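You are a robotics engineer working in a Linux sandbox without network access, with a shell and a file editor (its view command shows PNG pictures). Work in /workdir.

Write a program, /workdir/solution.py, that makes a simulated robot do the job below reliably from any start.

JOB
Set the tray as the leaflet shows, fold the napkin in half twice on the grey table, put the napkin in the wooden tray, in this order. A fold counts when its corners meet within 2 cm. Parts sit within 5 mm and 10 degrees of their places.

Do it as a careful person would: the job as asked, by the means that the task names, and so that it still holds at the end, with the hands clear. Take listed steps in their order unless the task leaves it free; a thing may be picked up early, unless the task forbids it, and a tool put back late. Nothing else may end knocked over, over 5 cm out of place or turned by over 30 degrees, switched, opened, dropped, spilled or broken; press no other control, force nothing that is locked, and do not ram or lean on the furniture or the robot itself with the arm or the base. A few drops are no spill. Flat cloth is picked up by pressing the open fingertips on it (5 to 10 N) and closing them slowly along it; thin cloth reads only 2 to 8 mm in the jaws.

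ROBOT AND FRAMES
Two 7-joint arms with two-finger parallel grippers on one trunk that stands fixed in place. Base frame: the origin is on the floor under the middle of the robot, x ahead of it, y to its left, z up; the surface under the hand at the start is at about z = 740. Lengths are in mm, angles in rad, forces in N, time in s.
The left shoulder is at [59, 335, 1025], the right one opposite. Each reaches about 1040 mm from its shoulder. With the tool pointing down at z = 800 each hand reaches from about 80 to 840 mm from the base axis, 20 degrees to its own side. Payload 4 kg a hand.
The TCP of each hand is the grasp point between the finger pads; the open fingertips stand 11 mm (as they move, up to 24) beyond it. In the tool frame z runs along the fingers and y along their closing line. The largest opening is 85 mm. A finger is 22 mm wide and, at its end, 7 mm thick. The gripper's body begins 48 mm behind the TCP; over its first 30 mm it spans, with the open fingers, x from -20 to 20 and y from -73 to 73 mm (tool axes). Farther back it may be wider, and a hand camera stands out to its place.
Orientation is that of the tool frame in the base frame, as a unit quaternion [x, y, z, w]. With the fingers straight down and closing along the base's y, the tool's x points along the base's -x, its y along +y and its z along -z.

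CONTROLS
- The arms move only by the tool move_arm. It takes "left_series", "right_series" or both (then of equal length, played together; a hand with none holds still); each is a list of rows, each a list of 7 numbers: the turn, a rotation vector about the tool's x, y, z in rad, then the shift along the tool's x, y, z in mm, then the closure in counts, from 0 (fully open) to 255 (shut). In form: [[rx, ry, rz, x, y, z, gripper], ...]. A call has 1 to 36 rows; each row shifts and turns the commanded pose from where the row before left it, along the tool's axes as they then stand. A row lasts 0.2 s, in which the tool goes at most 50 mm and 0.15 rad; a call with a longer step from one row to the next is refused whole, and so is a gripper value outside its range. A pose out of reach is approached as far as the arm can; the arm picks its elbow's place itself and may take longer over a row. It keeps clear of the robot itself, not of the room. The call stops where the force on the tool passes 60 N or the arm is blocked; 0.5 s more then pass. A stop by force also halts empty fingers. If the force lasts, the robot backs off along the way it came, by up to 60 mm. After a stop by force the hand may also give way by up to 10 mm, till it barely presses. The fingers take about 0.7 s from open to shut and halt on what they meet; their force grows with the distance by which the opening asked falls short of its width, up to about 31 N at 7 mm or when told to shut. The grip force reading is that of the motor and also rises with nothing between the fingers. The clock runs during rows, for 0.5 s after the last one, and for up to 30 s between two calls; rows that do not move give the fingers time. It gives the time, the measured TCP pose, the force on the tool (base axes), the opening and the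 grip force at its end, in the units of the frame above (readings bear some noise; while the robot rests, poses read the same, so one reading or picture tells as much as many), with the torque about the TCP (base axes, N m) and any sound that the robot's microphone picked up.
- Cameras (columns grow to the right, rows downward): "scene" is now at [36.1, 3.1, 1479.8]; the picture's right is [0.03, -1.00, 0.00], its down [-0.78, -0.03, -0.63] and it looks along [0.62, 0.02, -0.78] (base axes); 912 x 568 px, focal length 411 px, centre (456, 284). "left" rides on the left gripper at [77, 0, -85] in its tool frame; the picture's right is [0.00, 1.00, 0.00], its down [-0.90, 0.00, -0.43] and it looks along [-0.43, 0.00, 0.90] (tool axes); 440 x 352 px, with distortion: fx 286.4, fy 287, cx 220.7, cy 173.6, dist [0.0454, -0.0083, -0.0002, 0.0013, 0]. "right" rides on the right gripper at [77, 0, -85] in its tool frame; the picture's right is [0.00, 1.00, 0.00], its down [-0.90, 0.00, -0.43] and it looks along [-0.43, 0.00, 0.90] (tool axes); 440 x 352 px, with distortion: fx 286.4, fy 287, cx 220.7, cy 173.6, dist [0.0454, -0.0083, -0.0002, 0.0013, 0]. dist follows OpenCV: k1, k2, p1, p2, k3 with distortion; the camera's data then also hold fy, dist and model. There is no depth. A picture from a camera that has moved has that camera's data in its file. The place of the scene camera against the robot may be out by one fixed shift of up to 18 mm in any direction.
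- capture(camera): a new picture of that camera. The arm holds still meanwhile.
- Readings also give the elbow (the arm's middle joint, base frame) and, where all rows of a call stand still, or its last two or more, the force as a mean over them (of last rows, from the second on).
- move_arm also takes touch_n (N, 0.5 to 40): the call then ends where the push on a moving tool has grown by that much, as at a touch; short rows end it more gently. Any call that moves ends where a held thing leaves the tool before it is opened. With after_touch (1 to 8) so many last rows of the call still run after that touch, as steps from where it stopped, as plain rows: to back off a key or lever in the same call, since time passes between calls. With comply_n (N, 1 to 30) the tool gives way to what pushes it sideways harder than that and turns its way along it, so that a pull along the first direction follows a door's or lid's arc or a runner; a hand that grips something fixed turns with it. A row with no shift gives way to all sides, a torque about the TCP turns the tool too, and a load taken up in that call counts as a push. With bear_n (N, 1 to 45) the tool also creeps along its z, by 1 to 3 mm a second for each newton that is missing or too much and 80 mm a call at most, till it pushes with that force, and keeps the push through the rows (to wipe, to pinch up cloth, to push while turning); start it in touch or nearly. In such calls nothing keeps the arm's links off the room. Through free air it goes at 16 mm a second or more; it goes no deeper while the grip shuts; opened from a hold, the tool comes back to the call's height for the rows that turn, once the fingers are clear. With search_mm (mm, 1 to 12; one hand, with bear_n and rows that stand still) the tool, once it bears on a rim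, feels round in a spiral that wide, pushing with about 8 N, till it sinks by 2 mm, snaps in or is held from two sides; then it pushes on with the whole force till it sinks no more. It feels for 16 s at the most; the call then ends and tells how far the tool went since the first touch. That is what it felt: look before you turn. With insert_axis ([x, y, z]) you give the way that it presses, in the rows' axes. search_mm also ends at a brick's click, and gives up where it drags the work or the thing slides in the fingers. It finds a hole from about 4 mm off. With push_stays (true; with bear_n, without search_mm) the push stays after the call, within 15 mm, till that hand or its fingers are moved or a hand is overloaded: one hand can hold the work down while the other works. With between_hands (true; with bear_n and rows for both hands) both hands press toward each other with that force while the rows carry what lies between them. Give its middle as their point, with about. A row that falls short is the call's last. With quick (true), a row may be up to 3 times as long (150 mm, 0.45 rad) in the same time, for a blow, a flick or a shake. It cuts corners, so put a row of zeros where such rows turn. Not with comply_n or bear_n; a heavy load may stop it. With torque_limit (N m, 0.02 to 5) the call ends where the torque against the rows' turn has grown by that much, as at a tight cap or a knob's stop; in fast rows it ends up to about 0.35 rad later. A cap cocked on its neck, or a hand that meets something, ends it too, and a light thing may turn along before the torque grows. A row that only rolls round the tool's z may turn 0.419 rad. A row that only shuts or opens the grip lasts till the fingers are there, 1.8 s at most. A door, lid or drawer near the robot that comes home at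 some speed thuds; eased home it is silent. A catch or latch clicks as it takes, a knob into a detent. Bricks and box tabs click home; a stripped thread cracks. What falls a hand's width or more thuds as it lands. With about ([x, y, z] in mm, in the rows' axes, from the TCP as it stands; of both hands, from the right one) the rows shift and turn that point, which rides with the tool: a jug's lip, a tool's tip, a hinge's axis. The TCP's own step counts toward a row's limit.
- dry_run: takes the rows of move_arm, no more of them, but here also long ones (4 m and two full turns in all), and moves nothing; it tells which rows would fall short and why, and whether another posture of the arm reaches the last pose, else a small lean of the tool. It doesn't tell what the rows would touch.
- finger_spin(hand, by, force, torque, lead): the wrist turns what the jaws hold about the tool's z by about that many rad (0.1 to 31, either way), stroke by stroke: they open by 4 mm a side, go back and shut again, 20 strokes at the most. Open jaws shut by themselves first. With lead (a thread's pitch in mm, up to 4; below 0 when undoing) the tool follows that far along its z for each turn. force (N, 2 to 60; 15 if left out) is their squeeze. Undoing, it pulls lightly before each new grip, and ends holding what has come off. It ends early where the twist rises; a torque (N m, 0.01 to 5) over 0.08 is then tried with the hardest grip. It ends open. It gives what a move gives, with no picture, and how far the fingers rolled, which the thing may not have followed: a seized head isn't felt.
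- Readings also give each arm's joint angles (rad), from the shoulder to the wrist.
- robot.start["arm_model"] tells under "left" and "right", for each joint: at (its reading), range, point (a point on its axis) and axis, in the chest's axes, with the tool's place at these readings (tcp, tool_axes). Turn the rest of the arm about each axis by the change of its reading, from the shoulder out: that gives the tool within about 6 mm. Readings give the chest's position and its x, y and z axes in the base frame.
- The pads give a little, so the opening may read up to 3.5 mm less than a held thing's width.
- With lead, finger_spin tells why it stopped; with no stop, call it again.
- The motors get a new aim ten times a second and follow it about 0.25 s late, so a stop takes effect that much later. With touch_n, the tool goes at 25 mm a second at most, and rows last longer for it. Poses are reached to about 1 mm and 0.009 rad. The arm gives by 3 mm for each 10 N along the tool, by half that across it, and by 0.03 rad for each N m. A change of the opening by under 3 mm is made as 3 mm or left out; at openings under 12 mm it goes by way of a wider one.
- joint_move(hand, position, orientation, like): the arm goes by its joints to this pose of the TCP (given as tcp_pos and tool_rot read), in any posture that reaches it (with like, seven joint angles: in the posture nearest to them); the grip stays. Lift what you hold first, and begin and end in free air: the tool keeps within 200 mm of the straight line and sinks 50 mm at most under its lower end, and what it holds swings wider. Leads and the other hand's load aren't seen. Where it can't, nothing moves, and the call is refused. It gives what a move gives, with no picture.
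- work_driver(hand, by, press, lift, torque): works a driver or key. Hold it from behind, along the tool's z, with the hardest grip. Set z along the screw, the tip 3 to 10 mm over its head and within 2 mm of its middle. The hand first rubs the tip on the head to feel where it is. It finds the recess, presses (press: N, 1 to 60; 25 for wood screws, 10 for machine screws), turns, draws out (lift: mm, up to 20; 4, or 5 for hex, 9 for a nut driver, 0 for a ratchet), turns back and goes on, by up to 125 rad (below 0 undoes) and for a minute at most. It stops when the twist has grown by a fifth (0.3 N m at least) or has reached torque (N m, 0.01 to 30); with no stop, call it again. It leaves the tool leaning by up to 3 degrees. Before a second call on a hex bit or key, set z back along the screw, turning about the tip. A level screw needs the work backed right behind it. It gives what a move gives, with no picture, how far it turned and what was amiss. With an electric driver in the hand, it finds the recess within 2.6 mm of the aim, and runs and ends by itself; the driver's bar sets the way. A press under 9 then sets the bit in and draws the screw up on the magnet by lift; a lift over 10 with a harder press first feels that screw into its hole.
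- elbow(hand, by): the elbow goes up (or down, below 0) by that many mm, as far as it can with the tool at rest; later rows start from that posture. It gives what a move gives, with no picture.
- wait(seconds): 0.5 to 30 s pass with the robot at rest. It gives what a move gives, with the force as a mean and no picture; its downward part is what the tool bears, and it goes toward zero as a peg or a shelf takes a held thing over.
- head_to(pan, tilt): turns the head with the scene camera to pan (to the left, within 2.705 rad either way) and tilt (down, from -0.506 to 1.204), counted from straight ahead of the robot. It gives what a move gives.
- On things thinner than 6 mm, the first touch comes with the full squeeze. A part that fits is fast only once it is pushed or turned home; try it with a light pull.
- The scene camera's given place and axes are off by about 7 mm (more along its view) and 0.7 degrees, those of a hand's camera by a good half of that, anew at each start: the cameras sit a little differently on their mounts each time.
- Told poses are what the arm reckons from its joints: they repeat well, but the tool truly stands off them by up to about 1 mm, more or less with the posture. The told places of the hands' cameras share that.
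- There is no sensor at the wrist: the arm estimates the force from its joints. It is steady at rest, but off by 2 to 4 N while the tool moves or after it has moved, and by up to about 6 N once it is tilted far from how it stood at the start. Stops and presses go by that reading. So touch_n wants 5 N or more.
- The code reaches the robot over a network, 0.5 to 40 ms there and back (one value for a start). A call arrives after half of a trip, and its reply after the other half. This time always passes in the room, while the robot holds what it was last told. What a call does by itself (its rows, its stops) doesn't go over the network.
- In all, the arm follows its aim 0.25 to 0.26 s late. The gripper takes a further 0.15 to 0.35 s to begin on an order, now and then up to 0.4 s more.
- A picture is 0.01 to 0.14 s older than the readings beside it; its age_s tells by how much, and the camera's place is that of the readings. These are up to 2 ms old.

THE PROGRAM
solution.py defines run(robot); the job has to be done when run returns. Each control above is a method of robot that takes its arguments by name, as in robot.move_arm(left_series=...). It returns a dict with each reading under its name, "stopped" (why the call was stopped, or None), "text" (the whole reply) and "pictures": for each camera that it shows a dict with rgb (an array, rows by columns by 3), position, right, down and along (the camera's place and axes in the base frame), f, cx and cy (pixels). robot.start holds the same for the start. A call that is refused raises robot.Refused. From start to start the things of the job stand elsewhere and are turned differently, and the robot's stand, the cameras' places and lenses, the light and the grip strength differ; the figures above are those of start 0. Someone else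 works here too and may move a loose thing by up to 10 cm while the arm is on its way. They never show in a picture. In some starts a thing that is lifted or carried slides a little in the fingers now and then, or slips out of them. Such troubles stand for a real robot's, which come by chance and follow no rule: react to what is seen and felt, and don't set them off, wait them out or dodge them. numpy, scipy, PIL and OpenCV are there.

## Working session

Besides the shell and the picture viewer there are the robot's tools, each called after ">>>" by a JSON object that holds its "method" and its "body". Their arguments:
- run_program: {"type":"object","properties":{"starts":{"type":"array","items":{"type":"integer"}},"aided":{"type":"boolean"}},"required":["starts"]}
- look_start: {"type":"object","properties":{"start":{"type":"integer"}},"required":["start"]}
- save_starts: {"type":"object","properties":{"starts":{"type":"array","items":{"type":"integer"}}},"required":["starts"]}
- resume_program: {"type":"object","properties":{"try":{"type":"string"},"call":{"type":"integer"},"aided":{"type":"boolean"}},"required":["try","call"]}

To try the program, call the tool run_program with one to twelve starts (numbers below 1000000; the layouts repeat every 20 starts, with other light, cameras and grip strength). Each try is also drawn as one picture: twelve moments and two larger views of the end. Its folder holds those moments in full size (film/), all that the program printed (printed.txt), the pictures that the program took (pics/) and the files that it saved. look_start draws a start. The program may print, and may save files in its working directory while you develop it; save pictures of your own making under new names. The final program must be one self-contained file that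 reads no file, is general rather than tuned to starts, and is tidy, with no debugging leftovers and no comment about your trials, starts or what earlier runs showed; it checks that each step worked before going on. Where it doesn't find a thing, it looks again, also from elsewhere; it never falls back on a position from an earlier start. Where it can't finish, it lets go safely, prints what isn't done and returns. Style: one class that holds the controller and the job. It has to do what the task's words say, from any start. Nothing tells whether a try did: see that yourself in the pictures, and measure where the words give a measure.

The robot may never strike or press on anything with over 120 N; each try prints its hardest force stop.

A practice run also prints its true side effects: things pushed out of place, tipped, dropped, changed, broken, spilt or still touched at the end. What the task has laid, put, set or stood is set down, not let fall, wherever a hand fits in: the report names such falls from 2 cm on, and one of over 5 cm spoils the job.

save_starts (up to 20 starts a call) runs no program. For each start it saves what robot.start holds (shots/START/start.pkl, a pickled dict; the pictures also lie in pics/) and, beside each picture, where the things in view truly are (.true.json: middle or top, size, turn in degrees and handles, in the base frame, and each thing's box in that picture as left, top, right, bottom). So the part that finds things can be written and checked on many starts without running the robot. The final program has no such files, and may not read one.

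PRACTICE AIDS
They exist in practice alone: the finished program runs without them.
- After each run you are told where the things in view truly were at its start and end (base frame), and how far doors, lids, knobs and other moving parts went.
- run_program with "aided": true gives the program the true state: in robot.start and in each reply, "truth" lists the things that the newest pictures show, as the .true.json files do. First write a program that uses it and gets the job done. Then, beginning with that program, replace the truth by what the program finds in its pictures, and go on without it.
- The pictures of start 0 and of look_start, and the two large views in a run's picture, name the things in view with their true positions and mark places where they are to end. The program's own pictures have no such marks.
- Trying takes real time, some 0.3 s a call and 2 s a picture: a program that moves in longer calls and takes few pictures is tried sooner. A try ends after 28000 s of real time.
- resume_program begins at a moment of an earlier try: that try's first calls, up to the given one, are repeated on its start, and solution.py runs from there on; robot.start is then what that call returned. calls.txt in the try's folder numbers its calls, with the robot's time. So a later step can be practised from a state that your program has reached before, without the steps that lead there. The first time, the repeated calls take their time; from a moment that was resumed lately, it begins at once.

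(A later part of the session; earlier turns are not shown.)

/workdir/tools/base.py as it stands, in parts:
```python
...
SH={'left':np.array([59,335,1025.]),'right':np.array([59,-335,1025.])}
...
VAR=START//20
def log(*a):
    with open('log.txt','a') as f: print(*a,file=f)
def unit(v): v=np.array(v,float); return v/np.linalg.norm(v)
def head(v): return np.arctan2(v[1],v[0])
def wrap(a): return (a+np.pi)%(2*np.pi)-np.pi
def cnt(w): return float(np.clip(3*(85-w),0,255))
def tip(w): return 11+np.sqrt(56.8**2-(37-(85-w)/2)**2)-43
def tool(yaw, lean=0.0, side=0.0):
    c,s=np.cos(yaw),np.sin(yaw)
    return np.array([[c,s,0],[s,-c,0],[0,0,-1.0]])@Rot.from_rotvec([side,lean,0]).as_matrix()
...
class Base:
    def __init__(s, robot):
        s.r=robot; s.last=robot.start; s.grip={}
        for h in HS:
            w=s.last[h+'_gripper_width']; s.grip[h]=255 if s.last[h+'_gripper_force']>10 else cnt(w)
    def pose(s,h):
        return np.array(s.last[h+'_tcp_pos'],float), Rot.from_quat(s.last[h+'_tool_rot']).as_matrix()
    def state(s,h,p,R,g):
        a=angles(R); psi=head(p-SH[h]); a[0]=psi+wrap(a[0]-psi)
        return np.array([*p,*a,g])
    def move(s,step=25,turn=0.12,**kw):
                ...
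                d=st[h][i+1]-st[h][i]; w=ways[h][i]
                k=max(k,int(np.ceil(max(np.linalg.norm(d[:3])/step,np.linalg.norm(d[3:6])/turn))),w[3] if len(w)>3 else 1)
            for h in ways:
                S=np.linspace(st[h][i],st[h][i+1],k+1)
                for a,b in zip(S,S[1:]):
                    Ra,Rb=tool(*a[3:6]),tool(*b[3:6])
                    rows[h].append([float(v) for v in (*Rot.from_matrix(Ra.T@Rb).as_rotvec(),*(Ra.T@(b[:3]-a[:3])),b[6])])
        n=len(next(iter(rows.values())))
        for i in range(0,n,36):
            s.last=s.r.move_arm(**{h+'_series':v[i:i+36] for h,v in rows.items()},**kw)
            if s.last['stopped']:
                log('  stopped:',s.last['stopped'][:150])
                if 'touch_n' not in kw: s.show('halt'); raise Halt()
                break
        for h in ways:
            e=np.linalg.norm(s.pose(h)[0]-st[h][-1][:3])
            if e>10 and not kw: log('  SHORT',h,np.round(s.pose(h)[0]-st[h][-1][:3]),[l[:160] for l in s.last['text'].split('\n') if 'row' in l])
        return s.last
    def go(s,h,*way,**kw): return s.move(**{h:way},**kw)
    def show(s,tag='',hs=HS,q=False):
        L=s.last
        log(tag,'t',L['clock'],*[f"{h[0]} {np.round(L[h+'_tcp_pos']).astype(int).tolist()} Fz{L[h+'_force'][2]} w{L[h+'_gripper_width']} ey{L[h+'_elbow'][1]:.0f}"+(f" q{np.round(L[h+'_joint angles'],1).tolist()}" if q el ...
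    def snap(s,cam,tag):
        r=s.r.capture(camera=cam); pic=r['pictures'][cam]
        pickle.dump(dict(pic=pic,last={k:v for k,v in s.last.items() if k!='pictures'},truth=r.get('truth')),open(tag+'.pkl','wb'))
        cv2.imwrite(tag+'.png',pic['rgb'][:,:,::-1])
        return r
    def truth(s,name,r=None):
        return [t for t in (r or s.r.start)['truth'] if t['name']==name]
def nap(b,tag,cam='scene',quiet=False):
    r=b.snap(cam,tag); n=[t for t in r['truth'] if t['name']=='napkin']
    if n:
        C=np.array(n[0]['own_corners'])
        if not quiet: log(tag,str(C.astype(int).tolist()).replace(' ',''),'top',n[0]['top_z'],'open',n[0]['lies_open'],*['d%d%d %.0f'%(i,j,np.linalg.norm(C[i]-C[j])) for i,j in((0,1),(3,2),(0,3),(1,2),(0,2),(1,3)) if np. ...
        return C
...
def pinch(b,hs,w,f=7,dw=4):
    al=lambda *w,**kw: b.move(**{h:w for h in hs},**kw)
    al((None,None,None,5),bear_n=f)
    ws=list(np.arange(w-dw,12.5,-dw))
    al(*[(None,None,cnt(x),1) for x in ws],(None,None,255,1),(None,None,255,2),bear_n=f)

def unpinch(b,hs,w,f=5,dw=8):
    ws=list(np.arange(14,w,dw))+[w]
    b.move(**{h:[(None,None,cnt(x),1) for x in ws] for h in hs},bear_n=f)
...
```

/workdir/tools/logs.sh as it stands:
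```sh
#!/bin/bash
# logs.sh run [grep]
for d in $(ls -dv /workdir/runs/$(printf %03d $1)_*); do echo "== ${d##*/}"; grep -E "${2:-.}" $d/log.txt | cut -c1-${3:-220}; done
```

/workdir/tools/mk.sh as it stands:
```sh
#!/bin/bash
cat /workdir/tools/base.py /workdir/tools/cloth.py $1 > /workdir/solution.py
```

>>> {"method": "run_program", "body": {"starts": [0,5,29,36,40,49], "aided": true}}

```text
start 0: the program ran to its end; ended at 28 s after 8 calls; force stops 0; side effects: none; picture: runs/011_start0/film.png
truly, at the start (base frame, mm): breakfast tray middle [717.0, -252.0, 751.0], turned 100.0 degrees; egg cup middle [463.0, -140.0, 758.0], turned 90.0 degrees; boiled egg middle [499.0, 12.0, 772.0], turned 90.0 degrees; egg cup middle [531.0, -153.0, 758.0], turned 90.0 degrees; boiled egg middle [499.0, -62.0, 772.0], turned 90.0 degrees; egg spoon middle [493.0, -227.0, 748.0], turned -84.0 degrees; egg spoon middle [472.0, -289.0, 748.0], turned 102.0 degrees; salt pot middle [469.0, -373.0, 768.0], turned -24.0 degrees; pepper pot middle [415.0, -359.0, 768.0], turned 13.0 degrees; mustard pot middle [536.0, -370.0, 757.0], turned -4.0 degrees; mustard lid middle [480.0, 159.0, 754.0], turned 70.0 degrees; napkin middle [710.0, 268.0, 740.0], its own corners [[528.0, 395.0, 741.0], [582.0, 97.0, 741.0], [882.0, 146.0, 741.0], [827.0, 444.0, 741.0]], 100% lying open; grey table top [747.0, 34.0, 740.0], turned 90.0 degrees; wooden tray top [731.0, -330.0, 748.0], turned 100.0 degrees; pulp holder middle [499.0, -25.0, 749.0], turned 90.0 degrees
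truly, at the end (base frame, mm): breakfast tray middle [717.0, -252.0, 751.0], turned 100.0 degrees; egg cup middle [463.0, -140.0, 758.0], turned 90.0 degrees; boiled egg middle [499.0, 12.0, 772.0], turned 90.0 degrees; egg cup middle [531.0, -153.0, 758.0], turned 90.0 degrees; boiled egg middle [499.0, -62.0, 772.0], turned 90.0 degrees; egg spoon middle [493.0, -227.0, 748.0], turned -84.0 degrees; egg spoon middle [472.0, -289.0, 748.0], turned 102.0 degrees; salt pot middle [469.0, -373.0, 768.0], turned -24.0 degrees; pepper pot middle [415.0, -359.0, 768.0], turned 13.0 degrees; mustard pot middle [536.0, -370.0, 757.0], turned -4.0 degrees; mustard lid middle [693.0, -119.0, 772.0], turned 19.0 degrees; napkin middle [610.0, 232.0, 740.0], its own corners [[427.0, 357.0, 741.0], [482.0, 61.0, 741.0], [782.0, 110.0, 741.0], [727.0, 407.0, 741.0]], 100% lying open; grey table top [747.0, 34.0, 740.0], turned 90.0 degrees; pulp holder middle [499.0, -25.0, 749.0], turned 90.0 degrees

start 5: the program ran to its end; ended at 27 s after 8 calls; force stops 0; side effects: none; picture: runs/011_start5/film.png
truly, at the start (base frame, mm): breakfast tray middle [644.0, -90.0, 751.0], turned 87.0 degrees; egg cup middle [410.0, -52.0, 758.0], turned 84.0 degrees; boiled egg middle [449.0, 97.0, 772.0], turned 69.0 degrees; egg cup middle [481.0, -54.0, 758.0], turned 90.0 degrees; boiled egg middle [412.0, 276.0, 768.0], turned -155.0 degrees; egg spoon middle [445.0, -116.0, 748.0], turned -92.0 degrees; egg spoon middle [436.0, -166.0, 748.0], turned -96.0 degrees; salt pot middle [449.0, -222.0, 768.0], turned 5.0 degrees; pepper pot middle [387.0, -270.0, 768.0], turned -178.0 degrees; mustard pot middle [452.0, -294.0, 757.0], turned -106.0 degrees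; mustard lid middle [411.0, 200.0, 754.0], turned -10.0 degrees; napkin middle [635.0, 379.0, 740.0], its own corners [[461.0, 516.0, 741.0], [497.0, 216.0, 741.0], [799.0, 247.0, 741.0], [763.0, 547.0, 741.0]], 100% lying open; grey table top [697.0, 134.0, 740.0], turned 90.0 degrees; wooden tray top [640.0, -170.0, 748.0], turned 87.0 degrees; pulp holder middle [436.0, 62.0, 749.0], turned 69.0 degrees
truly, at the end (base frame, mm): breakfast tray middle [644.0, -90.0, 751.0], turned 87.0 degrees; egg cup middle [410.0, -52.0, 758.0], turned 84.0 degrees; boiled egg middle [449.0, 97.0, 772.0], turned 69.0 degrees; egg cup middle [481.0, -54.0, 758.0], turned 90.0 degrees; boiled egg middle [360.0, 255.0, 762.0], turned 9.0 degrees; egg spoon middle [445.0, -116.0, 748.0], turned -92.0 degrees; egg spoon middle [436.0, -166.0, 748.0], turned -96.0 degrees; salt pot middle [449.0, -222.0, 768.0], turned 5.0 degrees; pepper pot middle [387.0, -270.0, 768.0], turned -178.0 degrees; mustard pot middle [452.0, -294.0, 757.0], turned -106.0 degrees; mustard lid middle [657.0, 44.0, 772.0], turned -71.0 degrees; napkin middle [552.0, 341.0, 740.0], its own corners [[377.0, 476.0, 741.0], [415.0, 179.0, 741.0], [717.0, 210.0, 741.0], [679.0, 510.0, 741.0]], 100% lying open; grey table top [697.0, 134.0, 740.0], turned 90.0 degrees; wooden tray top [640.0, -170.0, 748.0], turned 87.0 degrees; pulp holder middle [436.0, 62.0, 749.0], turned 69.0 degrees

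start 29: the program ran to its end; ended at 60 s after 19 calls; force stops 0; side effects: none; picture: runs/011_start29/film.png
truly, at the start (base frame, mm): breakfast tray middle [732.0, -153.0, 751.0], turned -92.0 degrees; egg cup middle [449.0, -112.0, 758.0], turned -99.0 degrees; boiled egg middle [538.0, 18.0, 772.0], turned 94.0 degrees; egg cup middle [558.0, -134.0, 758.0], turned 99.0 degrees; boiled egg middle [543.0, -56.0, 772.0], turned 94.0 degrees; egg spoon middle [519.0, -205.0, 748.0], turned -99.0 degrees; egg spoon middle [494.0, -260.0, 748.0], turned -90.0 degrees; salt pot middle [466.0, -349.0, 768.0], turned -73.0 degrees; pepper pot middle [473.0, -405.0, 768.0], turned -174.0 degrees; mustard pot middle [570.0, -339.0, 757.0], turned -60.0 degrees; mustard lid middle [474.0, 97.0, 754.0], turned -102.0 degrees; napkin middle [697.0, 264.0, 740.0], its own corners [[605.0, 465.0, 741.0], [501.0, 181.0, 741.0], [784.0, 72.0, 741.0], [887.0, 356.0, 741.0]], 100% lying open; grey table top [747.0, 34.0, 740.0], turned 90.0 degrees; wooden tray top [735.0, -73.0, 748.0], turned -92.0 degrees; pulp holder middle [541.0, -19.0, 749.0], turned 94.0 degrees
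truly, at the end (base frame, mm): breakfast tray middle [732.0, -153.0, 751.0], turned -92.0 degrees; egg cup middle [449.0, -112.0, 758.0], turned -99.0 degrees; boiled egg middle [538.0, 18.0, 772.0], turned 94.0 degrees; egg cup middle [558.0, -134.0, 758.0], turned 99.0 degrees; egg spoon middle [519.0, -205.0, 748.0], turned -99.0 degrees; egg spoon middle [494.0, -260.0, 748.0], turned -90.0 degrees; salt pot middle [466.0, -349.0, 768.0], turned -73.0 degrees; pepper pot middle [473.0, -405.0, 768.0], turned -174.0 degrees; mustard pot middle [570.0, -339.0, 757.0], turned -60.0 degrees; mustard lid middle [728.0, -288.0, 772.0], turned -144.0 degrees; napkin middle [625.0, 260.0, 740.0], its own corners [[530.0, 460.0, 741.0], [429.0, 175.0, 741.0], [713.0, 68.0, 741.0], [814.0, 354.0, 741.0]], 100% lying open; grey table top [747.0, 34.0, 740.0], turned 90.0 degrees; pulp holder middle [541.0, -19.0, 749.0], turned 94.0 degrees

start 36: the program ran to its end; ended at 15 s after 3 calls; force stops 0; side effects: bt lid is still touched; picture: runs/011_start36/film.png
truly, at the start (base frame, mm): breakfast tray middle [698.0, -54.0, 751.0], turned -91.0 degrees; egg cup middle [444.0, -41.0, 758.0], turned 100.0 degrees; boiled egg middle [459.0, 116.0, 772.0], turned 84.0 degrees; egg cup middle [537.0, -56.0, 758.0], turned 96.0 degrees; boiled egg middle [451.0, 43.0, 772.0], turned 84.0 degrees; egg spoon middle [468.0, -117.0, 748.0], turned -97.0 degrees; egg spoon middle [495.0, -165.0, 748.0], turned -88.0 degrees; salt pot middle [444.0, -211.0, 768.0], turned -84.0 degrees; pepper pot middle [501.0, -278.0, 768.0], turned 13.0 degrees; mustard pot middle [599.0, -297.0, 757.0], turned -131.0 degrees; mustard lid middle [449.0,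 274.0, 754.0], turned 3.0 degrees; napkin middle [682.0, 334.0, 740.0], its own corners [[546.0, 509.0, 741.0], [508.0, 209.0, 741.0], [809.0, 166.0, 741.0], [847.0, 466.0, 741.0]], 100% lying open; grey table top [747.0, 134.0, 740.0], turned 90.0 degrees; wooden tray top [699.0, 26.0, 748.0], turned -91.0 degrees; pulp holder middle [455.0, 79.0, 749.0], turned 84.0 degrees
truly, at the end (base frame, mm): breakfast tray middle [698.0, -54.0, 751.0], turned -91.0 degrees; egg cup middle [444.0, -41.0, 758.0], turned 100.0 degrees; boiled egg middle [459.0, 116.0, 772.0], turned 84.0 degrees; egg cup middle [537.0, -56.0, 758.0], turned 96.0 degrees; boiled egg middle [451.0, 43.0, 772.0], turned 84.0 degrees; egg spoon middle [468.0, -117.0, 748.0], turned -97.0 degrees; egg spoon middle [495.0, -165.0, 748.0], turned -88.0 degrees; salt pot middle [444.0, -211.0, 768.0], turned -84.0 degrees; pepper pot middle [501.0, -278.0, 768.0], turned 13.0 degrees; mustard pot middle [599.0, -297.0, 757.0], turned -131.0 degrees; mustard lid middle [482.0, 191.0, 866.0], turned -3.0 degrees; napkin middle [682.0, 334.0, 740.0], its own corners [[546.0, 509.0, 741.0], [508.0, 209.0, 741.0], [809.0, 166.0, 741.0], [847.0, 466.0, 741.0]], 100% lying open; grey table top [747.0, 134.0, 740.0], turned 90.0 degrees; wooden tray top [699.0, 26.0, 748.0], turned -91.0 degrees; pulp holder middle [455.0, 79.0, 749.0], turned 84.0 degrees

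start 40: the program ran to its end; ended at 114 s after 36 calls; force stops 0; side effects: none; picture: runs/011_start40/film.png
truly, at the start (base frame, mm): breakfast tray middle [717.0, -252.0, 751.0], turned 100.0 degrees; egg cup middle [463.0, -140.0, 758.0], turned 90.0 degrees; boiled egg middle [499.0, 12.0, 772.0], turned 90.0 degrees; egg cup middle [531.0, -153.0, 758.0], turned 90.0 degrees; boiled egg middle [499.0, -62.0, 772.0], turned 90.0 degrees; egg spoon middle [493.0, -227.0, 748.0], turned -84.0 degrees; egg spoon middle [472.0, -289.0, 748.0], turned 102.0 degrees; salt pot middle [469.0, -373.0, 768.0], turned -24.0 degrees; pepper pot middle [415.0, -359.0, 768.0], turned 13.0 degrees; mustard pot middle [536.0, -370.0, 757.0], turned -4.0 degrees; mustard lid middle [480.0, 159.0, 754.0], turned 70.0 degrees; napkin middle [710.0, 268.0, 740.0], its own corners [[528.0, 395.0, 741.0], [582.0, 97.0, 741.0], [882.0, 146.0, 741.0], [827.0, 444.0, 741.0]], 100% lying open; grey table top [747.0, 34.0, 740.0], turned 90.0 degrees; wooden tray top [731.0, -330.0, 748.0], turned 100.0 degrees; pulp holder middle [499.0, -25.0, 749.0], turned 90.0 degrees
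truly, at the end (base frame, mm): breakfast tray middle [717.0, -252.0, 751.0], turned 100.0 degrees; egg cup middle [463.0, -140.0, 758.0], turned 90.0 degrees; boiled egg middle [499.0, 12.0, 772.0], turned 90.0 degrees; egg cup middle [531.0, -153.0, 758.0], turned 90.0 degrees; boiled egg middle [499.0, -62.0, 772.0], turned 90.0 degrees; egg spoon middle [493.0, -227.0, 748.0], turned -84.0 degrees; egg spoon middle [472.0, -289.0, 748.0], turned 102.0 degrees; salt pot middle [469.0, -373.0, 768.0], turned -24.0 degrees; pepper pot middle [415.0, -359.0, 768.0], turned 13.0 degrees; mustard pot middle [536.0, -370.0, 757.0], turned -4.0 degrees; mustard lid middle [696.0, -119.0, 772.0], turned 19.0 degrees; napkin middle [740.0, -283.0, 765.0], its own corners [[758.0, -229.0, 755.0], [754.0, -346.0, 756.0], [765.0, -212.0, 766.0], [745.0, -228.0, 757.0]], 24% lying open; grey table top [747.0, 34.0, 740.0], turned 90.0 degrees; wooden tray top [731.0, -330.0, 748.0], turned 100.0 degrees; breakfast leaflet middle [976.0, -166.0, 873.0], turned -90.0 degrees; pulp holder middle [499.0, -25.0, 749.0], turned 90.0 degrees

start 49: the program ran to its end; ended at 25 s after 5 calls; force stops 0; side effects: none; picture: runs/011_start49/film.png
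truly, at the start (base frame, mm): breakfast tray middle [732.0, -154.0, 751.0], turned -92.0 degrees; egg cup middle [449.0, -113.0, 758.0], turned -99.0 degrees; boiled egg middle [538.0, 18.0, 772.0], turned 93.0 degrees; egg cup middle [558.0, -134.0, 758.0], turned 99.0 degrees; boiled egg middle [543.0, -56.0, 772.0], turned 93.0 degrees; egg spoon middle [519.0, -205.0, 748.0], turned -99.0 degrees; egg spoon middle [494.0, -260.0, 748.0], turned -90.0 degrees; salt pot middle [466.0, -349.0, 768.0], turned -73.0 degrees; pepper pot middle [473.0, -405.0, 768.0], turned -174.0 degrees; mustard pot middle [570.0, -339.0, 757.0], turned -60.0 degrees; mustard lid middle [474.0, 97.0, 754.0], turned -102.0 degrees; napkin middle [697.0, 264.0, 740.0], its own corners [[605.0, 465.0, 741.0], [501.0, 181.0, 741.0], [784.0, 71.0, 741.0], [888.0, 355.0, 741.0]], 100% lying open; grey table top [747.0, 34.0, 740.0], turned 90.0 degrees; wooden tray top [735.0, -74.0, 748.0], turned -92.0 degrees; pulp holder middle [540.0, -19.0, 749.0], turned 93.0 degrees
truly, at the end (base frame, mm): breakfast tray middle [732.0, -154.0, 751.0], turned -92.0 degrees; egg cup middle [449.0, -113.0, 758.0], turned -99.0 degrees; boiled egg middle [538.0, 18.0, 772.0], turned 93.0 degrees; egg cup middle [558.0, -134.0, 758.0], turned 99.0 degrees; boiled egg middle [543.0, -56.0, 772.0], turned 93.0 degrees; egg spoon middle [519.0, -205.0, 748.0], turned -99.0 degrees; egg spoon middle [494.0, -260.0, 748.0], turned -90.0 degrees; salt pot middle [466.0, -349.0, 768.0], turned -73.0 degrees; pepper pot middle [473.0, -405.0, 768.0], turned -174.0 degrees; mustard pot middle [570.0, -339.0, 757.0], turned -60.0 degrees; mustard lid middle [727.0, -289.0, 772.0], turned -148.0 degrees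; napkin middle [697.0, 264.0, 740.0], its own corners [[605.0, 465.0, 741.0], [501.0, 181.0, 741.0], [784.0, 71.0, 741.0], [888.0, 355.0, 741.0]], 100% lying open; grey table top [747.0, 34.0, 740.0], turned 90.0 degrees; wooden tray top [735.0, -74.0, 748.0], turned -92.0 degrees; pulp holder middle [540.0, -19.0, 749.0], turned 93.0 degrees
```

```bash
cd /workdir; bash tools/logs.sh 11 . 200
```

```text
== 011_start0
n0 [[528,395,741],[582,97,741],[882,146,741],[827,444,741]] top 742.0 open 1.0
shift [-101.  -37.    0.]
dragged t 27.2 l [477, 213, 754] Fz7.0 w79.6 ey264 r [399, -199, 947] Fz-0.4 w40.0 ey-308
  stopped: stopped in row 3 (left hand): the held thing left the tool; the commanded pose is now the measured one
halt t 28.1 l [475, 214, 800] Fz0.1 w78.8 ey272 r [400, -199, 947] Fz-0.4 w40.0 ey-308
real 54
== 011_start5
n0 [[461,516,741],[497,216,741],[799,247,741],[763,547,741]] top 742.0 open 1.0
shift [-84. -40.   0.]
dragged t 26.4 l [418, 330, 754] Fz8.2 w82.1 ey379 r [400, -200, 950] Fz0.0 w40.3 ey-294
  stopped: stopped in row 3 (left hand): the held thing left the tool; the commanded pose is now the measured one
halt t 27.3 l [417, 330, 800] Fz-0.3 w80.3 ey386 r [400, -199, 950] Fz0.2 w40.3 ey-294
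real 51
== 011_start29
n0 [[605,465,741],[501,181,741],[784,72,741],[887,356,741]] top 742.0 open 1.0
shift [-74.  -6.   0.]
dragged t 28.0 l [537, 407, 765] Fz6.4 w20.4 ey402 r [461, 203, 766] Fz5.6 w19.3 ey-44
n1 [[530,460,741],[429,175,741],[713,68,741],[814,354,741]] top 742.0 open 1.0
  SHORT left [-53.  15. 110.] ['left hand out of reach, approached as far as the arm can: row 11 (row 11: the arm would meet the other arm; short by 11.0 mm and 0.035 rad)', 'right hand out of reach, 
  SHORT right [ -24. -134.  126.] ['left hand out of reach, approached as far as the arm can: row 11 (row 11: the arm would meet the other arm; short by 11.0 mm and 0.035 rad)', 'right hand out of rea
f1 lean [0.0, 1.18]
f1 shut t 41.7 l [704, 230, 820] Fz0.1 w0.0 ey297 r [511, 164, 830] Fz-0.6 w0.0 ey20
f1 up t 48.4 l [767, 262, 918] Fz0.6 w0.0 ey372 r [503, 351, 917] Fz0.5 w0.0 ey-38
f1 down t 54.8 l [701, 82, 772] Fz-0.2 w0.0 ey247 r [441, 179, 773] Fz-0.7 w0.0 ey-111
  stopped: stopped in row 7 (left hand): the arm was blocked (upper arm on something outside); the commanded pose is now the measured one
halt t 60.3 l [608, 148, 892] Fz0.6 w78.1 ey447 r [413, -14, 925] Fz0.1 w30.0 ey-255
real 102
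== 011_start36
  stopped: stopped in row 6 (left hand): the arm was blocked (hand on the other arm); the commanded pose is now the measured one
halt t 14.9 l [472, 257, 1008] Fz-1.7 w85.1 ey322 r [476, 186, 888] Fz0.4 w13.7 ey-104
real 21
== 011_start40
n0 [[528,395,741],[582,97,741],[882,146,741],[827,444,741]] top 742.0 open 1.0
f1 lean [0.24, 0.2]
f1 shut t 37.3 l [836, 290, 768] Fz7.5 w4.5 ey335 r [574, 247, 767] Fz9.0 w0.0 ey-52
f1 up t 41.6 l [827, 344, 914] Fz1.2 w1.9 ey372 r [551, 291, 908] Fz-0.6 w0.0 ey-58
f1 down t 46.9 l [855, 153, 772] Fz0.8 w1.9 ey223 r [591, 107, 771] Fz0.1 w0.0 ey-171
f1end [[657,401,741],[685,137,741],[886,284,741],[887,271,742]] top 765.0 open 0.54 d32 13
f1 GAP 03(u+265 v-15)265 12(u-13 v+1)13
  SHORT left [-76. -48. 124.] ['left hand out of reach, approached as far as the arm can: row 10 (row 10: joint 4 at its end (1 is at the shoulder); short by 8.0 mm and 0.105 rad)']
  SHORT right [-202. -114.  146.] ['left hand out of reach, approached as far as the arm can: row 10 (row 10: joint 4 at its end (1 is at the shoulder); short by 8.0 mm and 0.105 rad)']
f2 lean [1.38, 1.38]
f2 shut t 61.7 l [692, 222, 845] Fz0.8 w0.0 ey330 r [552, 33, 854] Fz1.2 w0.0 ey-237
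f2 up t 68.4 l [841, 268, 914] Fz2.1 w0.0 ey351 r [842, 128, 911] Fz1.2 w0.0 ey-160
f2 down t 73.4 l [656, 260, 772] Fz1.4 w0.0 ey366 r [661, 128, 770] Fz1.5 w0.0 ey-83
f2end [[653,400,741],[685,137,741],[885,284,741],[885,272,742]] top 764.0 open 0.53 d32 12
f2 GAP 03(u-22 v-264)265 12(u-0 v+12)12 01(u+206 v-139)248 32(u+227 v+137)265 02(u+205 v-127)241 31(u+227 v+125)259
c lean [0.2, 0.26]
c shut t 90.2 l [667, 255, 767] Fz8.3 w3.8 ey353 r [671, 135, 766] Fz8.9 w0.0 ey-110
c up t 95.1 l [707, 259, 983] Fz1.7 w1.9 ey342 r [706, 129, 978] Fz0.4 w0.0 ey-141
c over t 102.8 l [785, -258, 902] Fz1.4 w1.9 ey29 r [814, -391, 907] Fz1.3 w0.0 ey-425
c down t 107.3 l [658, -286, 778] Fz6.5 w1.9 ey-19 r [687, -413, 779] Fz0.9 w0.0 ey-447
cend [[758,-229,755],[754,-346,756],[765,-212,766],[745,-228,757]] top 798.0 open 0.24 d32 27 d03 13 d02 21
c GAP 03(u+24 v-115)117 12(u-22 v+12)27 01(u+34 v-130)135 32(u-13 v-3)13 02(u+12 v-118)118 31(u+10 v-16)21
corner at [-37.  79.]
real 335
== 011_start49
n0 [[605,465,741],[501,181,741],[784,71,741],[888,355,741]] top 742.0 open 1.0
  stopped: stopped in row 6 (left hand): the arm was blocked (upper arm on something outside); the commanded pose is now the measured one
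halt t 24.8 l [527, 304, 980] Fz-0.5 w85.3 ey428 r [433, -94, 934] Fz-0.5 w40.5 ey-262
real 37
```

```bash
cd /workdir; python3 - <<'E'
import re
s=open('tools/base.py').read()
s=s.replace("""        for i in range(0,n,36):
            s.last=s.r.move_arm(**{h+'_series':v[i:i+36] for h,v in rows.items()},**kw)
            if s.last['stopped']:
""","""        for i in range(0,n,s.chunk):
            s.last=s.r.move_arm(**{h+'_series':v[i:i+s.chunk] for h,v in rows.items()},**kw)
            s.ey=max(s.ey,s.last['left_elbow'][1])
            if s.last['stopped'] and 'left the tool' in s.last['stopped'] and s.loose:
                log('  (left the tool)'); return s.move(step,turn,**ways,**kw)
            if s.last['stopped']:
""").replace("s.grip={}\n","s.grip={}; s.chunk=36; s.ey=0; s.loose=False\n")
s=s.replace("log(tag,'t',L['clock'],","ey,s.ey=s.ey,0\n        log(tag,'t',L['clock'],'EY%.0f'%ey,")
s=s[:s.index('def unpinch')]
open('tools/base.py','w').write(s)
E
cat > tools/cloth.py <<'E'
GHOST=False; TZ=740
def flat(v): return np.array([v[0],v[1],0.0])
def perp(v): return np.array([-v[1],v[0],0.0])
def along(a): return np.array([np.cos(a),np.sin(a),0.0])
def tilted(R,l):
    return Rot.from_rotvec(np.cross(Z,flat(l))).as_matrix()@R
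def reach(h,pt,R0,l=(0,0,0),d=None,lim=712,w=0):
    """pose for fingertip point pt"""
    d=unit(flat(SH[h]-pt) if d is None else d)
    for a in np.arange(0,1.2,0.02):
        R=tilted(R0,np.array(l,float)+a*d)
        p=pt-tip(w)*R[:,2]
        if np.linalg.norm(p-309*R[:,2]-SH[h])<lim: break
    return p,R
def upright(b,h):
    p,R=b.pose(h); W=p-309*R[:,2]-SH[h]; q=list(b.last[h+'_joint angles']); d=np.linalg.norm(W); az=head(W)
    q2=np.arccos(W[2]/d)-np.arccos((420.8**2+d*d-314.3**2)/(2*420.8*d))
    like=[az,q2,0,q[3],0,q[5],q[6]]
    b.last=b.r.joint_move(hand=h,position=b.last[h+'_tcp_pos'],orientation=b.last[h+'_tool_rot'],like=[float(x) for x in like])
def park(b,*hs):
    b.move(**{h:[([740,SH[h][1],1140],tool(0,0.95),0)] for h in hs},step=40,turn=0.14)
def lid_away(b):
    c=np.array(b.truth('mustard lid')[0]['centre']); t=b.truth('breakfast tray')[0]; a=np.radians(t['yaw'])
    jobs=[(c,752,np.array(t['centre'])+along(a)*135,773,12)]
    for e in b.truth('boiled egg'):
        if e['centre'][2]<770 and e['centre'][1]>100: jobs.append((np.array(e['centre']),755,np.array(t['centre'])+along(a)*58+perp(along(a))*5,765,43))
    for c,z,q,zq,w in jobs:
        R=tool(head(c-SH['right']),0.3); p=np.array([c[0],c[1],z])-tip(w)*R[:,2]
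        b.go('right',(p+Z*80,R,cnt(w+25)),(p,),(None,None,cnt(w-8),4),(p+Z*100,),step=35)
        R=tool(0,0.3); p=np.array([q[0],q[1],zq])-tip(w)*R[:,2]
        b.go('right',(p+Z*80,R),(p,),(None,None,cnt(w+25),4),(p+Z*100,),step=35)
    aside(b); b.show('lid')
def aside(b):
    b.go('right',([450,-250,950],tool(0,0.2)),step=40,turn=0.14)
def order(C):
    """near-right, far-right, far-left, near-left indices"""
    d=C-C.mean(0); i=int(np.argmin(d[:,0]+d[:,1])); o=np.argsort(wrap(np.arctan2(d[:,1],d[:,0])-head(d[i])+0.1)%(2*np.pi)); return o
def predrag(b,K,goal,yaw):
    v=unit(flat(K[1]+K[2]-K[0]-K[3])); m=flat(K[0]+K[3])/2+v*22+TZ*Z; w=80; h='left'
    p,R=reach(h,m+Z*8,tool(head(v)),w=w)
    b.go(h,(p+Z*90,R,cnt(w)),(p,),(None,None,None,1),step=35)
    kw={} if GHOST else dict(bear_n=6)
    b.go(h,(None,None,None,4),**kw); g=goal+along(yaw)*22; g[2]=b.pose(h)[0][2]
    b.go(h,(g,tool(yaw)),step=10,turn=0.03,**kw); b.show('dragged')
    b.loose=True; b.go(h,(g+Z*120,)); b.loose=False
def take(b,tag,P,R0,L,w,f,scoop=None,D={}):
    G={}
    for h in HS:
        p,R=reach(h,P[h]+Z*7,R0[h],L[h],D.get(h),w=w); G[h]=(p+Z*11*abs(R[2,0]),R)
    b.go('left',(G['left'][0]+Z*60,G['left'][1],cnt(w)),step=35,turn=0.14)
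    p,R=G['right']; b.go('right',(p+[0,-130,100],R,cnt(w)),step=35,turn=0.14)
    b.move(left=[(G['left'][0]+Z*30,),(G['left'][0],),(None,None,None,1)],right=[(p+Z*40,),(p,),(None,None,None,1)])
    if GHOST: pass
    elif scoop is None: pinch(b,HS,w,f)
    else:
        b.move(**{h:[(None,None,None,5)] for h in HS},bear_n=f)
        ws=list(np.arange(w-4,12.5,-4)); p0={h:b.pose(h)[0] for h in HS}
        b.move(**{h:[(p0[h]+scoop*(w-x)/2,None,cnt(x),1) for x in ws]+[(p0[h]+scoop*(w-4)/2,None,255,1),(None,None,255,2)] for h in HS},bear_n=f)
    b.show(tag+' shut %s'%[round(float(np.arccos(-G[h][1][2,2])),2) for h in HS])
def path(b,P,R0,L,u,pts,D={},**kw):
    b.move(**{h:[reach(h,P[h]+u*s+Z*z,R0[h],L[h]+u*(a[h] if isinstance(a,dict) else a),D.get(h)) for s,z,a in pts] for h in HS},**kw)
def lay(b,tag,P,R0,L,u,H,end,back,D={},lean=0.25,a0=0):
    path(b,P,R0,L,u,[(20-back,H,a0),(70-back,H-35,a0),(end-20,22,lean),(end,8,lean)],D,step=12); b.show(tag+' down')
    b.move(**{h:[(None,None,cnt(30),1)] for h in HS})
    path(b,P,R0,L,u,[(end+20,50,lean),(end+20,90,lean)],D,step=20)
def gaps(tag,C,pairs,u,v):
    log(tag,'GAP',*['%d%d(u%+.0f v%+.0f)%.0f'%(i,j,(C[i]-C[j])@u,(C[i]-C[j])@v,np.linalg.norm(C[i]-C[j])) for i,j in pairs])
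def view(b,tag,c):
    if b.pose('right')[0][1]>-200:
        p,R=b.pose('right'); b.go('right',(p+[0,-120,30],),([450,-250,950],tool(0,0.2)),step=40,turn=0.14)
    b.go('left',reach('left',np.array([min(c[0],680)-20,min(c[1],280),880]),tool(0,0.44))+(0,),step=35,turn=0.14); b.show(tag+' view')
    upright(b,'left'); b.show(tag+' upright',hs=['left'],q=True)
    if not GHOST: return nap(b,tag,'left')
def fold1(b,C,o,w=45,f=8,bias=0):
    K=C[o]; near=(K[0]+K[3])/2; far=(K[1]+K[2])/2; v=unit(flat(far-near)); u=-perp(v)
    P={'right':flat(near)+v*15+TZ*Z+u*bias,'left':flat(far)-v*15+TZ*Z+u*bias}
    R0={'right':tool(head(v)),'left':tool(head(v))}; L={'left':np.zeros(3),'right':np.zeros(3)}
    take(b,'f1',P,R0,L,w,f,D={'right':-v,'left':-v})
    P={'right':P['right']-v*2,'left':P['left']+v*2}; H=152-w/2; a=dict(left=0.1,right=0.55)
    path(b,P,R0,L,u,[(0,30,dict(left=0,right=0.15)),(0,H+25,a),(-75,H+25,a)],step=15); b.show('f1 up')
    if not GHOST: nap(b,'f1up',quiet=True)
    lay(b,'f1',P,R0,L,u,H,112,75,a0=a)
    C1=view(b,'f1end',(near+far)/2+u*50)
    if GHOST: C1=C.copy(); C1[o[[0,3]]]=near-u*18; C1[o[[1,2]]]=far-u*18
    gaps('f1',C1[o],((0,3),(1,2)),u,v)
    return C1
def fold2(b,C,o,w=50,f=9,ln=0.2,bias=0):
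    K=C[o]; near=(K[0]+K[3])/2; far=(K[1]+K[2])/2; u=unit(flat(near-far)); v=-perp(u); m=flat(near+far)/2+TZ*Z+u*bias
    P={'left':m-v*16,'right':m-v*(149-16)}
    R0={'left':tool(head(v)),'right':tool(head(-v))}; L={'left':v*ln,'right':-v*ln}
    take(b,'f2',P,R0,L,w,f,D={'left':v,'right':-v})
    P={'right':P['right']-v*2,'left':P['left']+v*2}; H=152-w/2
    path(b,P,R0,L,u,[(0,30,0),(0,H+25,0),(-95,H+25,0)],step=15); b.show('f2 up')
    if not GHOST: nap(b,'f2up',quiet=True)
    lay(b,'f2',P,R0,L,u,H,92,95)
    C1=view(b,'f2end',m-v*75+u*30)
    if GHOST: C1=C*0+m-u*40
    gaps('f2',C1[o],((0,3),(1,2),(0,1),(3,2),(0,2),(3,1)),u,v)
    return C1,u,v
def carry(b,C,o,u,v,t,w=45,f=8,scoop=True,out=6,ln=0.2):
    K=flat(C.mean(0))+TZ*Z; m=K+u*(148+out-w/2)
    P={'left':m-v*17,'right':m-v*(149-17)}
    R0={'left':tool(head(v)),'right':tool(head(-v))}; L={'left':v*ln,'right':-v*ln}
    take(b,'c',P,R0,L,w,f,scoop=-u if scoop else None,D={'left':v,'right':-v})
    H=148+out-w+4 if scoop else 148+out-w+12
    path(b,P,R0,L,u,[(-20,30,0),(-80,H+10,0),(-80,H+100,0)],step=15); b.show('c up')
    if not GHOST: nap(b,'cup',quiet=True)
    c=flat(t['top'])+Z*(TZ+8); X=along(np.radians(t['yaw'])); v2=X*np.sign(X[1]); u2=perp(v2)
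    c=c-X*8; half=np.linalg.norm(P['left']-P['right'])/2+2
    P={'left':c+v2*half-u2*70,'right':c-v2*half-u2*70}; R0={'left':tool(head(v2)),'right':tool(head(-v2))}
    L={'left':v2*(0.1 if X[1]>0 else 0.3),'right':-v2*(0.3 if X[1]>0 else 0.05)}
    D={'left':u2+0.5*v2,'right':u2}
    path(b,P,R0,L,u2,[(40,H+92,0),(-10,H+25,0)],D,step=20); b.show('c over')
    if not GHOST: nap(b,'cover',quiet=True)
    lay(b,'c',P,R0,L,u2,H,H+8,15,D)
    p,R=b.pose('left'); b.go('left',(p+[0,100,60],),([500,250,1000],tool(0,0.3)),step=40,turn=0.14)
    b.go('right',reach('right',c+Z*140+u2*20,tool(0,0.44))+(0,),step=35,turn=0.14); b.show('c end')
    if GHOST: return
    C=nap(b,'cend','right'); gaps('c',C[o],((0,3),(1,2),(0,1),(3,2),(0,2),(3,1)),u2,v2); log('corner at',np.round([(C.mean(0)-c)@u2,(C.mean(0)-c)@v2]))
def prepare(b,C,front,hy):
    o=order(C); K=C[o]; near=(K[0]+K[3])/2; yaw=0.04
    y=min(near[1],hy+165); x=max(front+20,min(near[0],59-15+np.sqrt(695**2-(y+335)**2))); goal=np.array([x,y,0]); log('goal',goal.round(),'from',near.round())
    predrag(b,K,goal,yaw); v=along(yaw); c=goal+v*152
    C1=view(b,'n1',c)
    if GHOST: C1=C.copy(); C1[o]=[c+151*(i*v+j*perp(v)) for i,j in((-1,-1),(1,-1),(1,1),(-1,1))]
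    return C1,o
def begin(b):
    park(b,'left'); b.show('park',q=True); lid_away(b)
    return prepare(b,nap(b,'n0'),b.truth('grey table')[0]['top'][0]-345,b.truth('pulp holder')[0]['centre'][1]+70)
E
cat > exp/e10.py <<'E'
import json
def main(b):
    global GHOST,TZ
    GHOST=True; TZ=790; b.chunk=5
    park(b,'left','right'); b.show('park',q=True); b.snap('scene','park'); aside(b)
    for k in ([0,10],[9,16])[VAR]:
        T=json.load(open(f'/workdir/shots/{k}/pics/000_scene.true.json')); T=T['things'] if 'things' in T else T; g=lambda n:[t for t in T if t['name']==n][0]
        log('layout',k)
        C,o=prepare(b,np.array(g('napkin')['own_corners']),g('grey table')['top'][0]-345,g('pulp holder')['centre'][1]+70)
        C=fold1(b,C,o); C,u,v=fold2(b,C,o); carry(b,C,o,u,v,g('wooden tray')); aside(b); park(b,'left')
E
bash tools/mk.sh exp/e10.py
```

```text
(no output)
```

>>> {"method": "run_program", "body": {"starts": [16,36], "aided": true}}

```text
start 16: the program ran to its end; ended at 303 s after 192 calls; force stops 0; side effects: none; picture: runs/012_start16/film.png
truly, at the start (base frame, mm): breakfast tray middle [698.0, -54.0, 751.0], turned -91.0 degrees; egg cup middle [444.0, -41.0, 758.0], turned 100.0 degrees; boiled egg middle [459.0, 116.0, 772.0], turned 84.0 degrees; egg cup middle [537.0, -56.0, 758.0], turned 96.0 degrees; boiled egg middle [451.0, 43.0, 772.0], turned 84.0 degrees; egg spoon middle [468.0, -117.0, 748.0], turned -97.0 degrees; egg spoon middle [495.0, -165.0, 748.0], turned -88.0 degrees; salt pot middle [444.0, -211.0, 768.0], turned -84.0 degrees; pepper pot middle [501.0, -278.0, 768.0], turned 13.0 degrees; mustard pot middle [599.0, -297.0, 757.0], turned -131.0 degrees; mustard lid middle [449.0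, 274.0, 754.0], turned 3.0 degrees; napkin middle [682.0, 334.0, 740.0], its own corners [[546.0, 509.0, 741.0], [508.0, 209.0, 741.0], [809.0, 166.0, 741.0], [847.0, 466.0, 741.0]], 100% lying open; grey table top [747.0, 134.0, 740.0], turned 90.0 degrees; wooden tray top [699.0, 26.0, 748.0], turned -91.0 degrees; pulp holder middle [455.0, 79.0, 749.0], turned 84.0 degrees
truly, at the end (base frame, mm): breakfast tray middle [698.0, -54.0, 751.0], turned -91.0 degrees; egg cup middle [444.0, -41.0, 758.0], turned 100.0 degrees; boiled egg middle [459.0, 116.0, 772.0], turned 84.0 degrees; egg cup middle [537.0, -56.0, 758.0], turned 96.0 degrees; boiled egg middle [451.0, 43.0, 772.0], turned 84.0 degrees; egg spoon middle [468.0, -117.0, 748.0], turned -97.0 degrees; egg spoon middle [495.0, -165.0, 748.0], turned -88.0 degrees; salt pot middle [444.0, -211.0, 768.0], turned -84.0 degrees; pepper pot middle [501.0, -278.0, 768.0], turned 13.0 degrees; mustard pot middle [599.0, -297.0, 757.0], turned -131.0 degrees; mustard lid middle [449.0, 274.0, 754.0], turned 3.0 degrees; napkin middle [682.0, 334.0, 740.0], its own corners [[546.0, 509.0, 741.0], [508.0, 209.0, 741.0], [809.0, 166.0, 741.0], [847.0, 466.0, 741.0]], 100% lying open; grey table top [747.0, 134.0, 740.0], turned 90.0 degrees; wooden tray top [699.0, 26.0, 748.0], turned -91.0 degrees; pulp holder middle [455.0, 79.0, 749.0], turned 84.0 degrees

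start 36: the program ran to its end; ended at 293 s after 192 calls; force stops 0; side effects: none; picture: runs/012_start36/film.png
truly, at the start (base frame, mm): breakfast tray middle [698.0, -54.0, 751.0], turned -91.0 degrees; egg cup middle [444.0, -41.0, 758.0], turned 100.0 degrees; boiled egg middle [459.0, 116.0, 772.0], turned 84.0 degrees; egg cup middle [537.0, -56.0, 758.0], turned 96.0 degrees; boiled egg middle [451.0, 43.0, 772.0], turned 84.0 degrees; egg spoon middle [468.0, -117.0, 748.0], turned -97.0 degrees; egg spoon middle [495.0, -165.0, 748.0], turned -88.0 degrees; salt pot middle [444.0, -211.0, 768.0], turned -84.0 degrees; pepper pot middle [501.0, -278.0, 768.0], turned 13.0 degrees; mustard pot middle [599.0, -297.0, 757.0], turned -131.0 degrees; mustard lid middle [449.0, 274.0, 754.0], turned 3.0 degrees; napkin middle [682.0, 334.0, 740.0], its own corners [[546.0, 509.0, 741.0], [508.0, 209.0, 741.0], [809.0, 166.0, 741.0], [847.0, 466.0, 741.0]], 100% lying open; grey table top [747.0, 134.0, 740.0], turned 90.0 degrees; wooden tray top [699.0, 26.0, 748.0], turned -91.0 degrees; pulp holder middle [455.0, 79.0, 749.0], turned 84.0 degrees
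truly, at the end (base frame, mm): breakfast tray middle [698.0, -54.0, 751.0], turned -91.0 degrees; egg cup middle [444.0, -41.0, 758.0], turned 100.0 degrees; boiled egg middle [459.0, 116.0, 772.0], turned 84.0 degrees; egg cup middle [537.0, -56.0, 758.0], turned 96.0 degrees; boiled egg middle [451.0, 43.0, 772.0], turned 84.0 degrees; egg spoon middle [468.0, -117.0, 748.0], turned -97.0 degrees; egg spoon middle [495.0, -165.0, 748.0], turned -88.0 degrees; salt pot middle [444.0, -211.0, 768.0], turned -84.0 degrees; pepper pot middle [501.0, -278.0, 768.0], turned 13.0 degrees; mustard pot middle [599.0, -297.0, 757.0], turned -131.0 degrees; mustard lid middle [449.0, 274.0, 754.0], turned 3.0 degrees; napkin middle [682.0, 334.0, 740.0], its own corners [[546.0, 509.0, 741.0], [508.0, 209.0, 741.0], [809.0, 166.0, 741.0], [847.0, 466.0, 741.0]], 100% lying open; grey table top [747.0, 134.0, 740.0], turned 90.0 degrees; wooden tray top [699.0, 26.0, 748.0], turned -91.0 degrees; pulp holder middle [455.0, 79.0, 749.0], turned 84.0 degrees
```

```bash
cd /workdir; bash tools/logs.sh 12 . 260 | grep -v GAP | sed -E 's/ Fz-?[0-9.]+ w[0-9.]+//g; s/ t [0-9.]+//; s/, /,/g'
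```

```text
== 012_start16
park EY388 l [740,336,1140] ey297 q[0.3,0.3,0.4,1.6,-0.6,0.3,0.5] r [740,-336,1140] ey-313 q[0.2,0.3,0.2,1.6,-0.3,0.3,0.3]
layout 0
goal [475. 210.   0.] from [555. 246. 741.]
dragged EY297 l [497,211,811] ey188 r [450,-250,950] ey-292
n1 view EY211 l [596,216,902] ey211 r [450,-250,950] ey-292
n1 upright EY0 l [596,216,902] ey277 q[0.3,0.5,0.1,1.8,0.2,0.4,-0.5]
f1 shut [0.04,0.0] EY348 l [762,221,819] ey348 r [491,211,819] ey-17
f1 up EY375 l [759,294,968] ey375 r [486,272,966] ey-112
f1 down EY353 l [765,106,822] ey233 r [495,93,821] ey-132
f1end view EY382 l [599,166,902] ey382 r [452,-249,951] ey-297
f1end upright EY0 l [600,166,903] ey288 q[0.2,0.5,-0.2,1.8,0.6,0.5,-0.9]
f2 shut [0.2,0.2] EY330 l [628,222,820] ey329 r [632,98,821] ey-90
f2 up EY330 l [722,229,966] ey321 r [721,95,965] ey-131
f2 down EY332 l [529,220,820] ey332 r [535,91,820] ey-71
f2end view EY335 l [569,158,902] ey282 r [450,-249,952] ey-292
f2end upright EY0 l [569,158,902] ey282 q[0.3,0.5,-0.2,1.9,0.6,0.5,-1.0]
c shut [0.2,0.2] EY324 l [535,218,820] ey322 r [541,95,822] ey-72
c up EY326 l [616,222,1026] ey322 r [619,96,1026] ey-120
c over EY287 l [782,-258,952] ey33 r [813,-392,956] ey-397
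c down EY27 l [658,-285,825] ey-13 r [688,-413,829] ey-376
c end EY335 l [499,249,1001] ey335 r [702,-342,960] ey-301
layout 10
goal [376. 240.   0.] from [376. 272. 741.]
dragged EY361 l [397,241,812] ey320 r [452,-250,951] ey-293
n1 view EY337 l [498,245,902] ey313 r [452,-250,951] ey-293
n1 upright EY0 l [498,246,902] ey313 q[0.2,0.3,-0.1,2.2,0.5,0.3,-0.7]
f1 shut [0.0,0.0] EY326 l [665,252,820] ey324 r [392,241,818] ey-4
f1 up EY340 l [662,325,968] ey340 r [386,303,965] ey-104
f1 down EY318 l [671,134,820] ey193 r [395,122,822] ey-123
f1end view EY281 l [500,197,902] ey281 r [450,-249,950] ey-299
f1end upright EY0 l [500,198,902] ey310 q[0.2,0.3,-0.3,2.1,0.8,0.4,-1.1]
f2 shut [0.2,0.2] EY359 l [527,252,820] ey359 r [533,127,819] ey-70
f2 up EY360 l [622,258,967] ey356 r [624,126,966] ey-103
f2 down EY367 l [430,251,821] ey367 r [434,120,821] ey-65
f2end view EY367 l [469,189,903] ey309 r [451,-250,949] ey-288
f2end upright EY0 l [469,189,903] ey306 q[0.2,0.3,-0.3,2.2,0.8,0.4,-1.2]
c shut [0.2,0.2] EY359 l [435,248,821] ey359 r [440,124,823] ey-55
c up EY352 l [516,250,1028] ey348 r [520,128,1025] ey-93
c over EY318 l [638,-93,960] ey175 r [643,-221,960] ey-210
c down EY183 l [501,-102,827] ey144 r [506,-228,830] ey-212
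c end EY341 l [499,250,1000] ey341 r [530,-165,961] ey-239
real 380
== 012_start36
park EY422 l [740,335,1141] ey308 q[0.2,0.3,0.3,1.6,-0.4,0.3,0.4] r [740,-335,1141] ey-325 q[0.1,0.3,0.1,1.6,-0.2,0.3,0.2]
layout 9
goal [468. 216.   0.] from [553. 323. 741.]
dragged EY310 l [489,217,811] ey213 r [449,-249,950] ey-301
n1 view EY234 l [589,223,903] ey231 r [449,-249,950] ey-301
n1 upright EY0 l [589,222,902] ey290 q[0.2,0.5,-0.0,1.9,0.3,0.4,-0.5]
f1 shut [0.02,0.0] EY352 l [755,228,820] ey352 r [483,218,820] ey-21
f1 up EY367 l [752,300,969] ey367 r [479,278,966] ey-120
f1 down EY352 l [758,113,820] ey236 r [486,99,822] ey-144
f1end view EY382 l [591,172,901] ey382 r [450,-250,950] ey-306
f1end upright EY0 l [591,172,901] ey291 q[0.2,0.5,-0.2,1.8,0.6,0.5,-0.9]
f2 shut [0.2,0.2] EY333 l [618,229,820] ey333 r [624,103,820] ey-98
f2 up EY332 l [715,234,966] ey323 r [714,100,964] ey-140
f2 down EY341 l [522,227,821] ey341 r [527,97,822] ey-84
f2end view EY341 l [562,163,902] ey282 r [451,-250,949] ey-303
f2end upright EY0 l [562,163,902] ey286 q[0.3,0.5,-0.2,1.9,0.7,0.5,-1.0]
c shut [0.2,0.2] EY336 l [528,224,821] ey335 r [532,100,821] ey-87
c up EY330 l [608,227,1028] ey329 r [612,102,1027] ey-127
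c over EY305 l [809,2,958] ey249 r [804,-128,958] ey-191
c down EY235 l [681,4,829] ey223 r [676,-123,830] ey-159
c end EY342 l [500,250,1000] ey342 r [705,-64,960] ey-178
layout 16
goal [422. 314.   0.] from [527. 359. 741.]
dragged EY412 l [444,315,810] ey372 r [451,-250,950] ey-304
n1 view EY368 l [544,281,902] ey337 r [451,-250,950] ey-304
n1 upright EY0 l [544,280,902] ey321 q[0.1,0.4,-0.0,2.1,0.2,0.3,-0.4]
f1 shut [0.0,0.3] EY405 l [710,326,819] ey405 r [430,315,823] ey32
f1 up EY402 l [708,397,970] ey402 r [434,377,965] ey-54
f1 down EY388 l [716,208,820] ey265 r [440,197,821] ey-98
f1end view EY362 l [546,271,902] ey362 r [451,-249,950] ey-314
f1end upright EY0 l [545,271,902] ey324 q[0.1,0.4,-0.1,2.0,0.4,0.3,-0.5]
f2 shut [0.2,0.22] EY350 l [574,327,821] ey350 r [579,201,821] ey-56
f2 up EY347 l [667,333,966] ey347 r [668,197,964] ey-100
f2 down EY384 l [477,325,821] ey384 r [480,195,822] ey-39
f2end view EY384 l [515,261,902] ey318 r [450,-250,950] ey-304
f2end upright EY0 l [515,261,902] ey314 q[0.2,0.3,-0.0,2.1,0.4,0.3,-0.5]
c shut [0.2,0.2] EY344 l [482,322,820] ey344 r [489,198,820] ey-39
c up EY337 l [562,326,1028] ey332 r [563,200,1027] ey-86
c over EY310 l [776,101,958] ey265 r [769,-29,958] ey-140
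c down EY256 l [643,102,829] ey250 r [640,-25,829] ey-102
c end EY321 l [501,250,1000] ey321 r [668,35,961] ey-123
real 363
```

```bash
cd /workdir; python3 - <<'E'
s=open('tools/cloth.py').read()
s=s.replace("""def park(b,*hs):
""","""def unroll(b):
    rows={}
    for h in HS:
        a=b.state(h,*b.pose(h),0)[3]; rows[h+'_series']=[[0,0,float(a/9),0,0,0,0]]*9
    b.last=b.r.move_arm(**rows); upright(b,'left')
def park(b,*hs):
""").replace("park(b,'left'); b.show('park',q=True)","unroll(b); b.show('unroll',q=True); park(b,'left'); b.show('park',q=True)")
open('tools/cloth.py','w').write(s)
E
cat > exp/e9.py <<'E'
def main(b):
    C,o=begin(b)
    C=fold1(b,C,o)
    C,u,v=fold2(b,C,o)
    carry(b,C,o,u,v,b.truth('wooden tray')[0],scoop=VAR%2==0)
E
bash tools/mk.sh exp/e9.py
```

```text
(no output)
```

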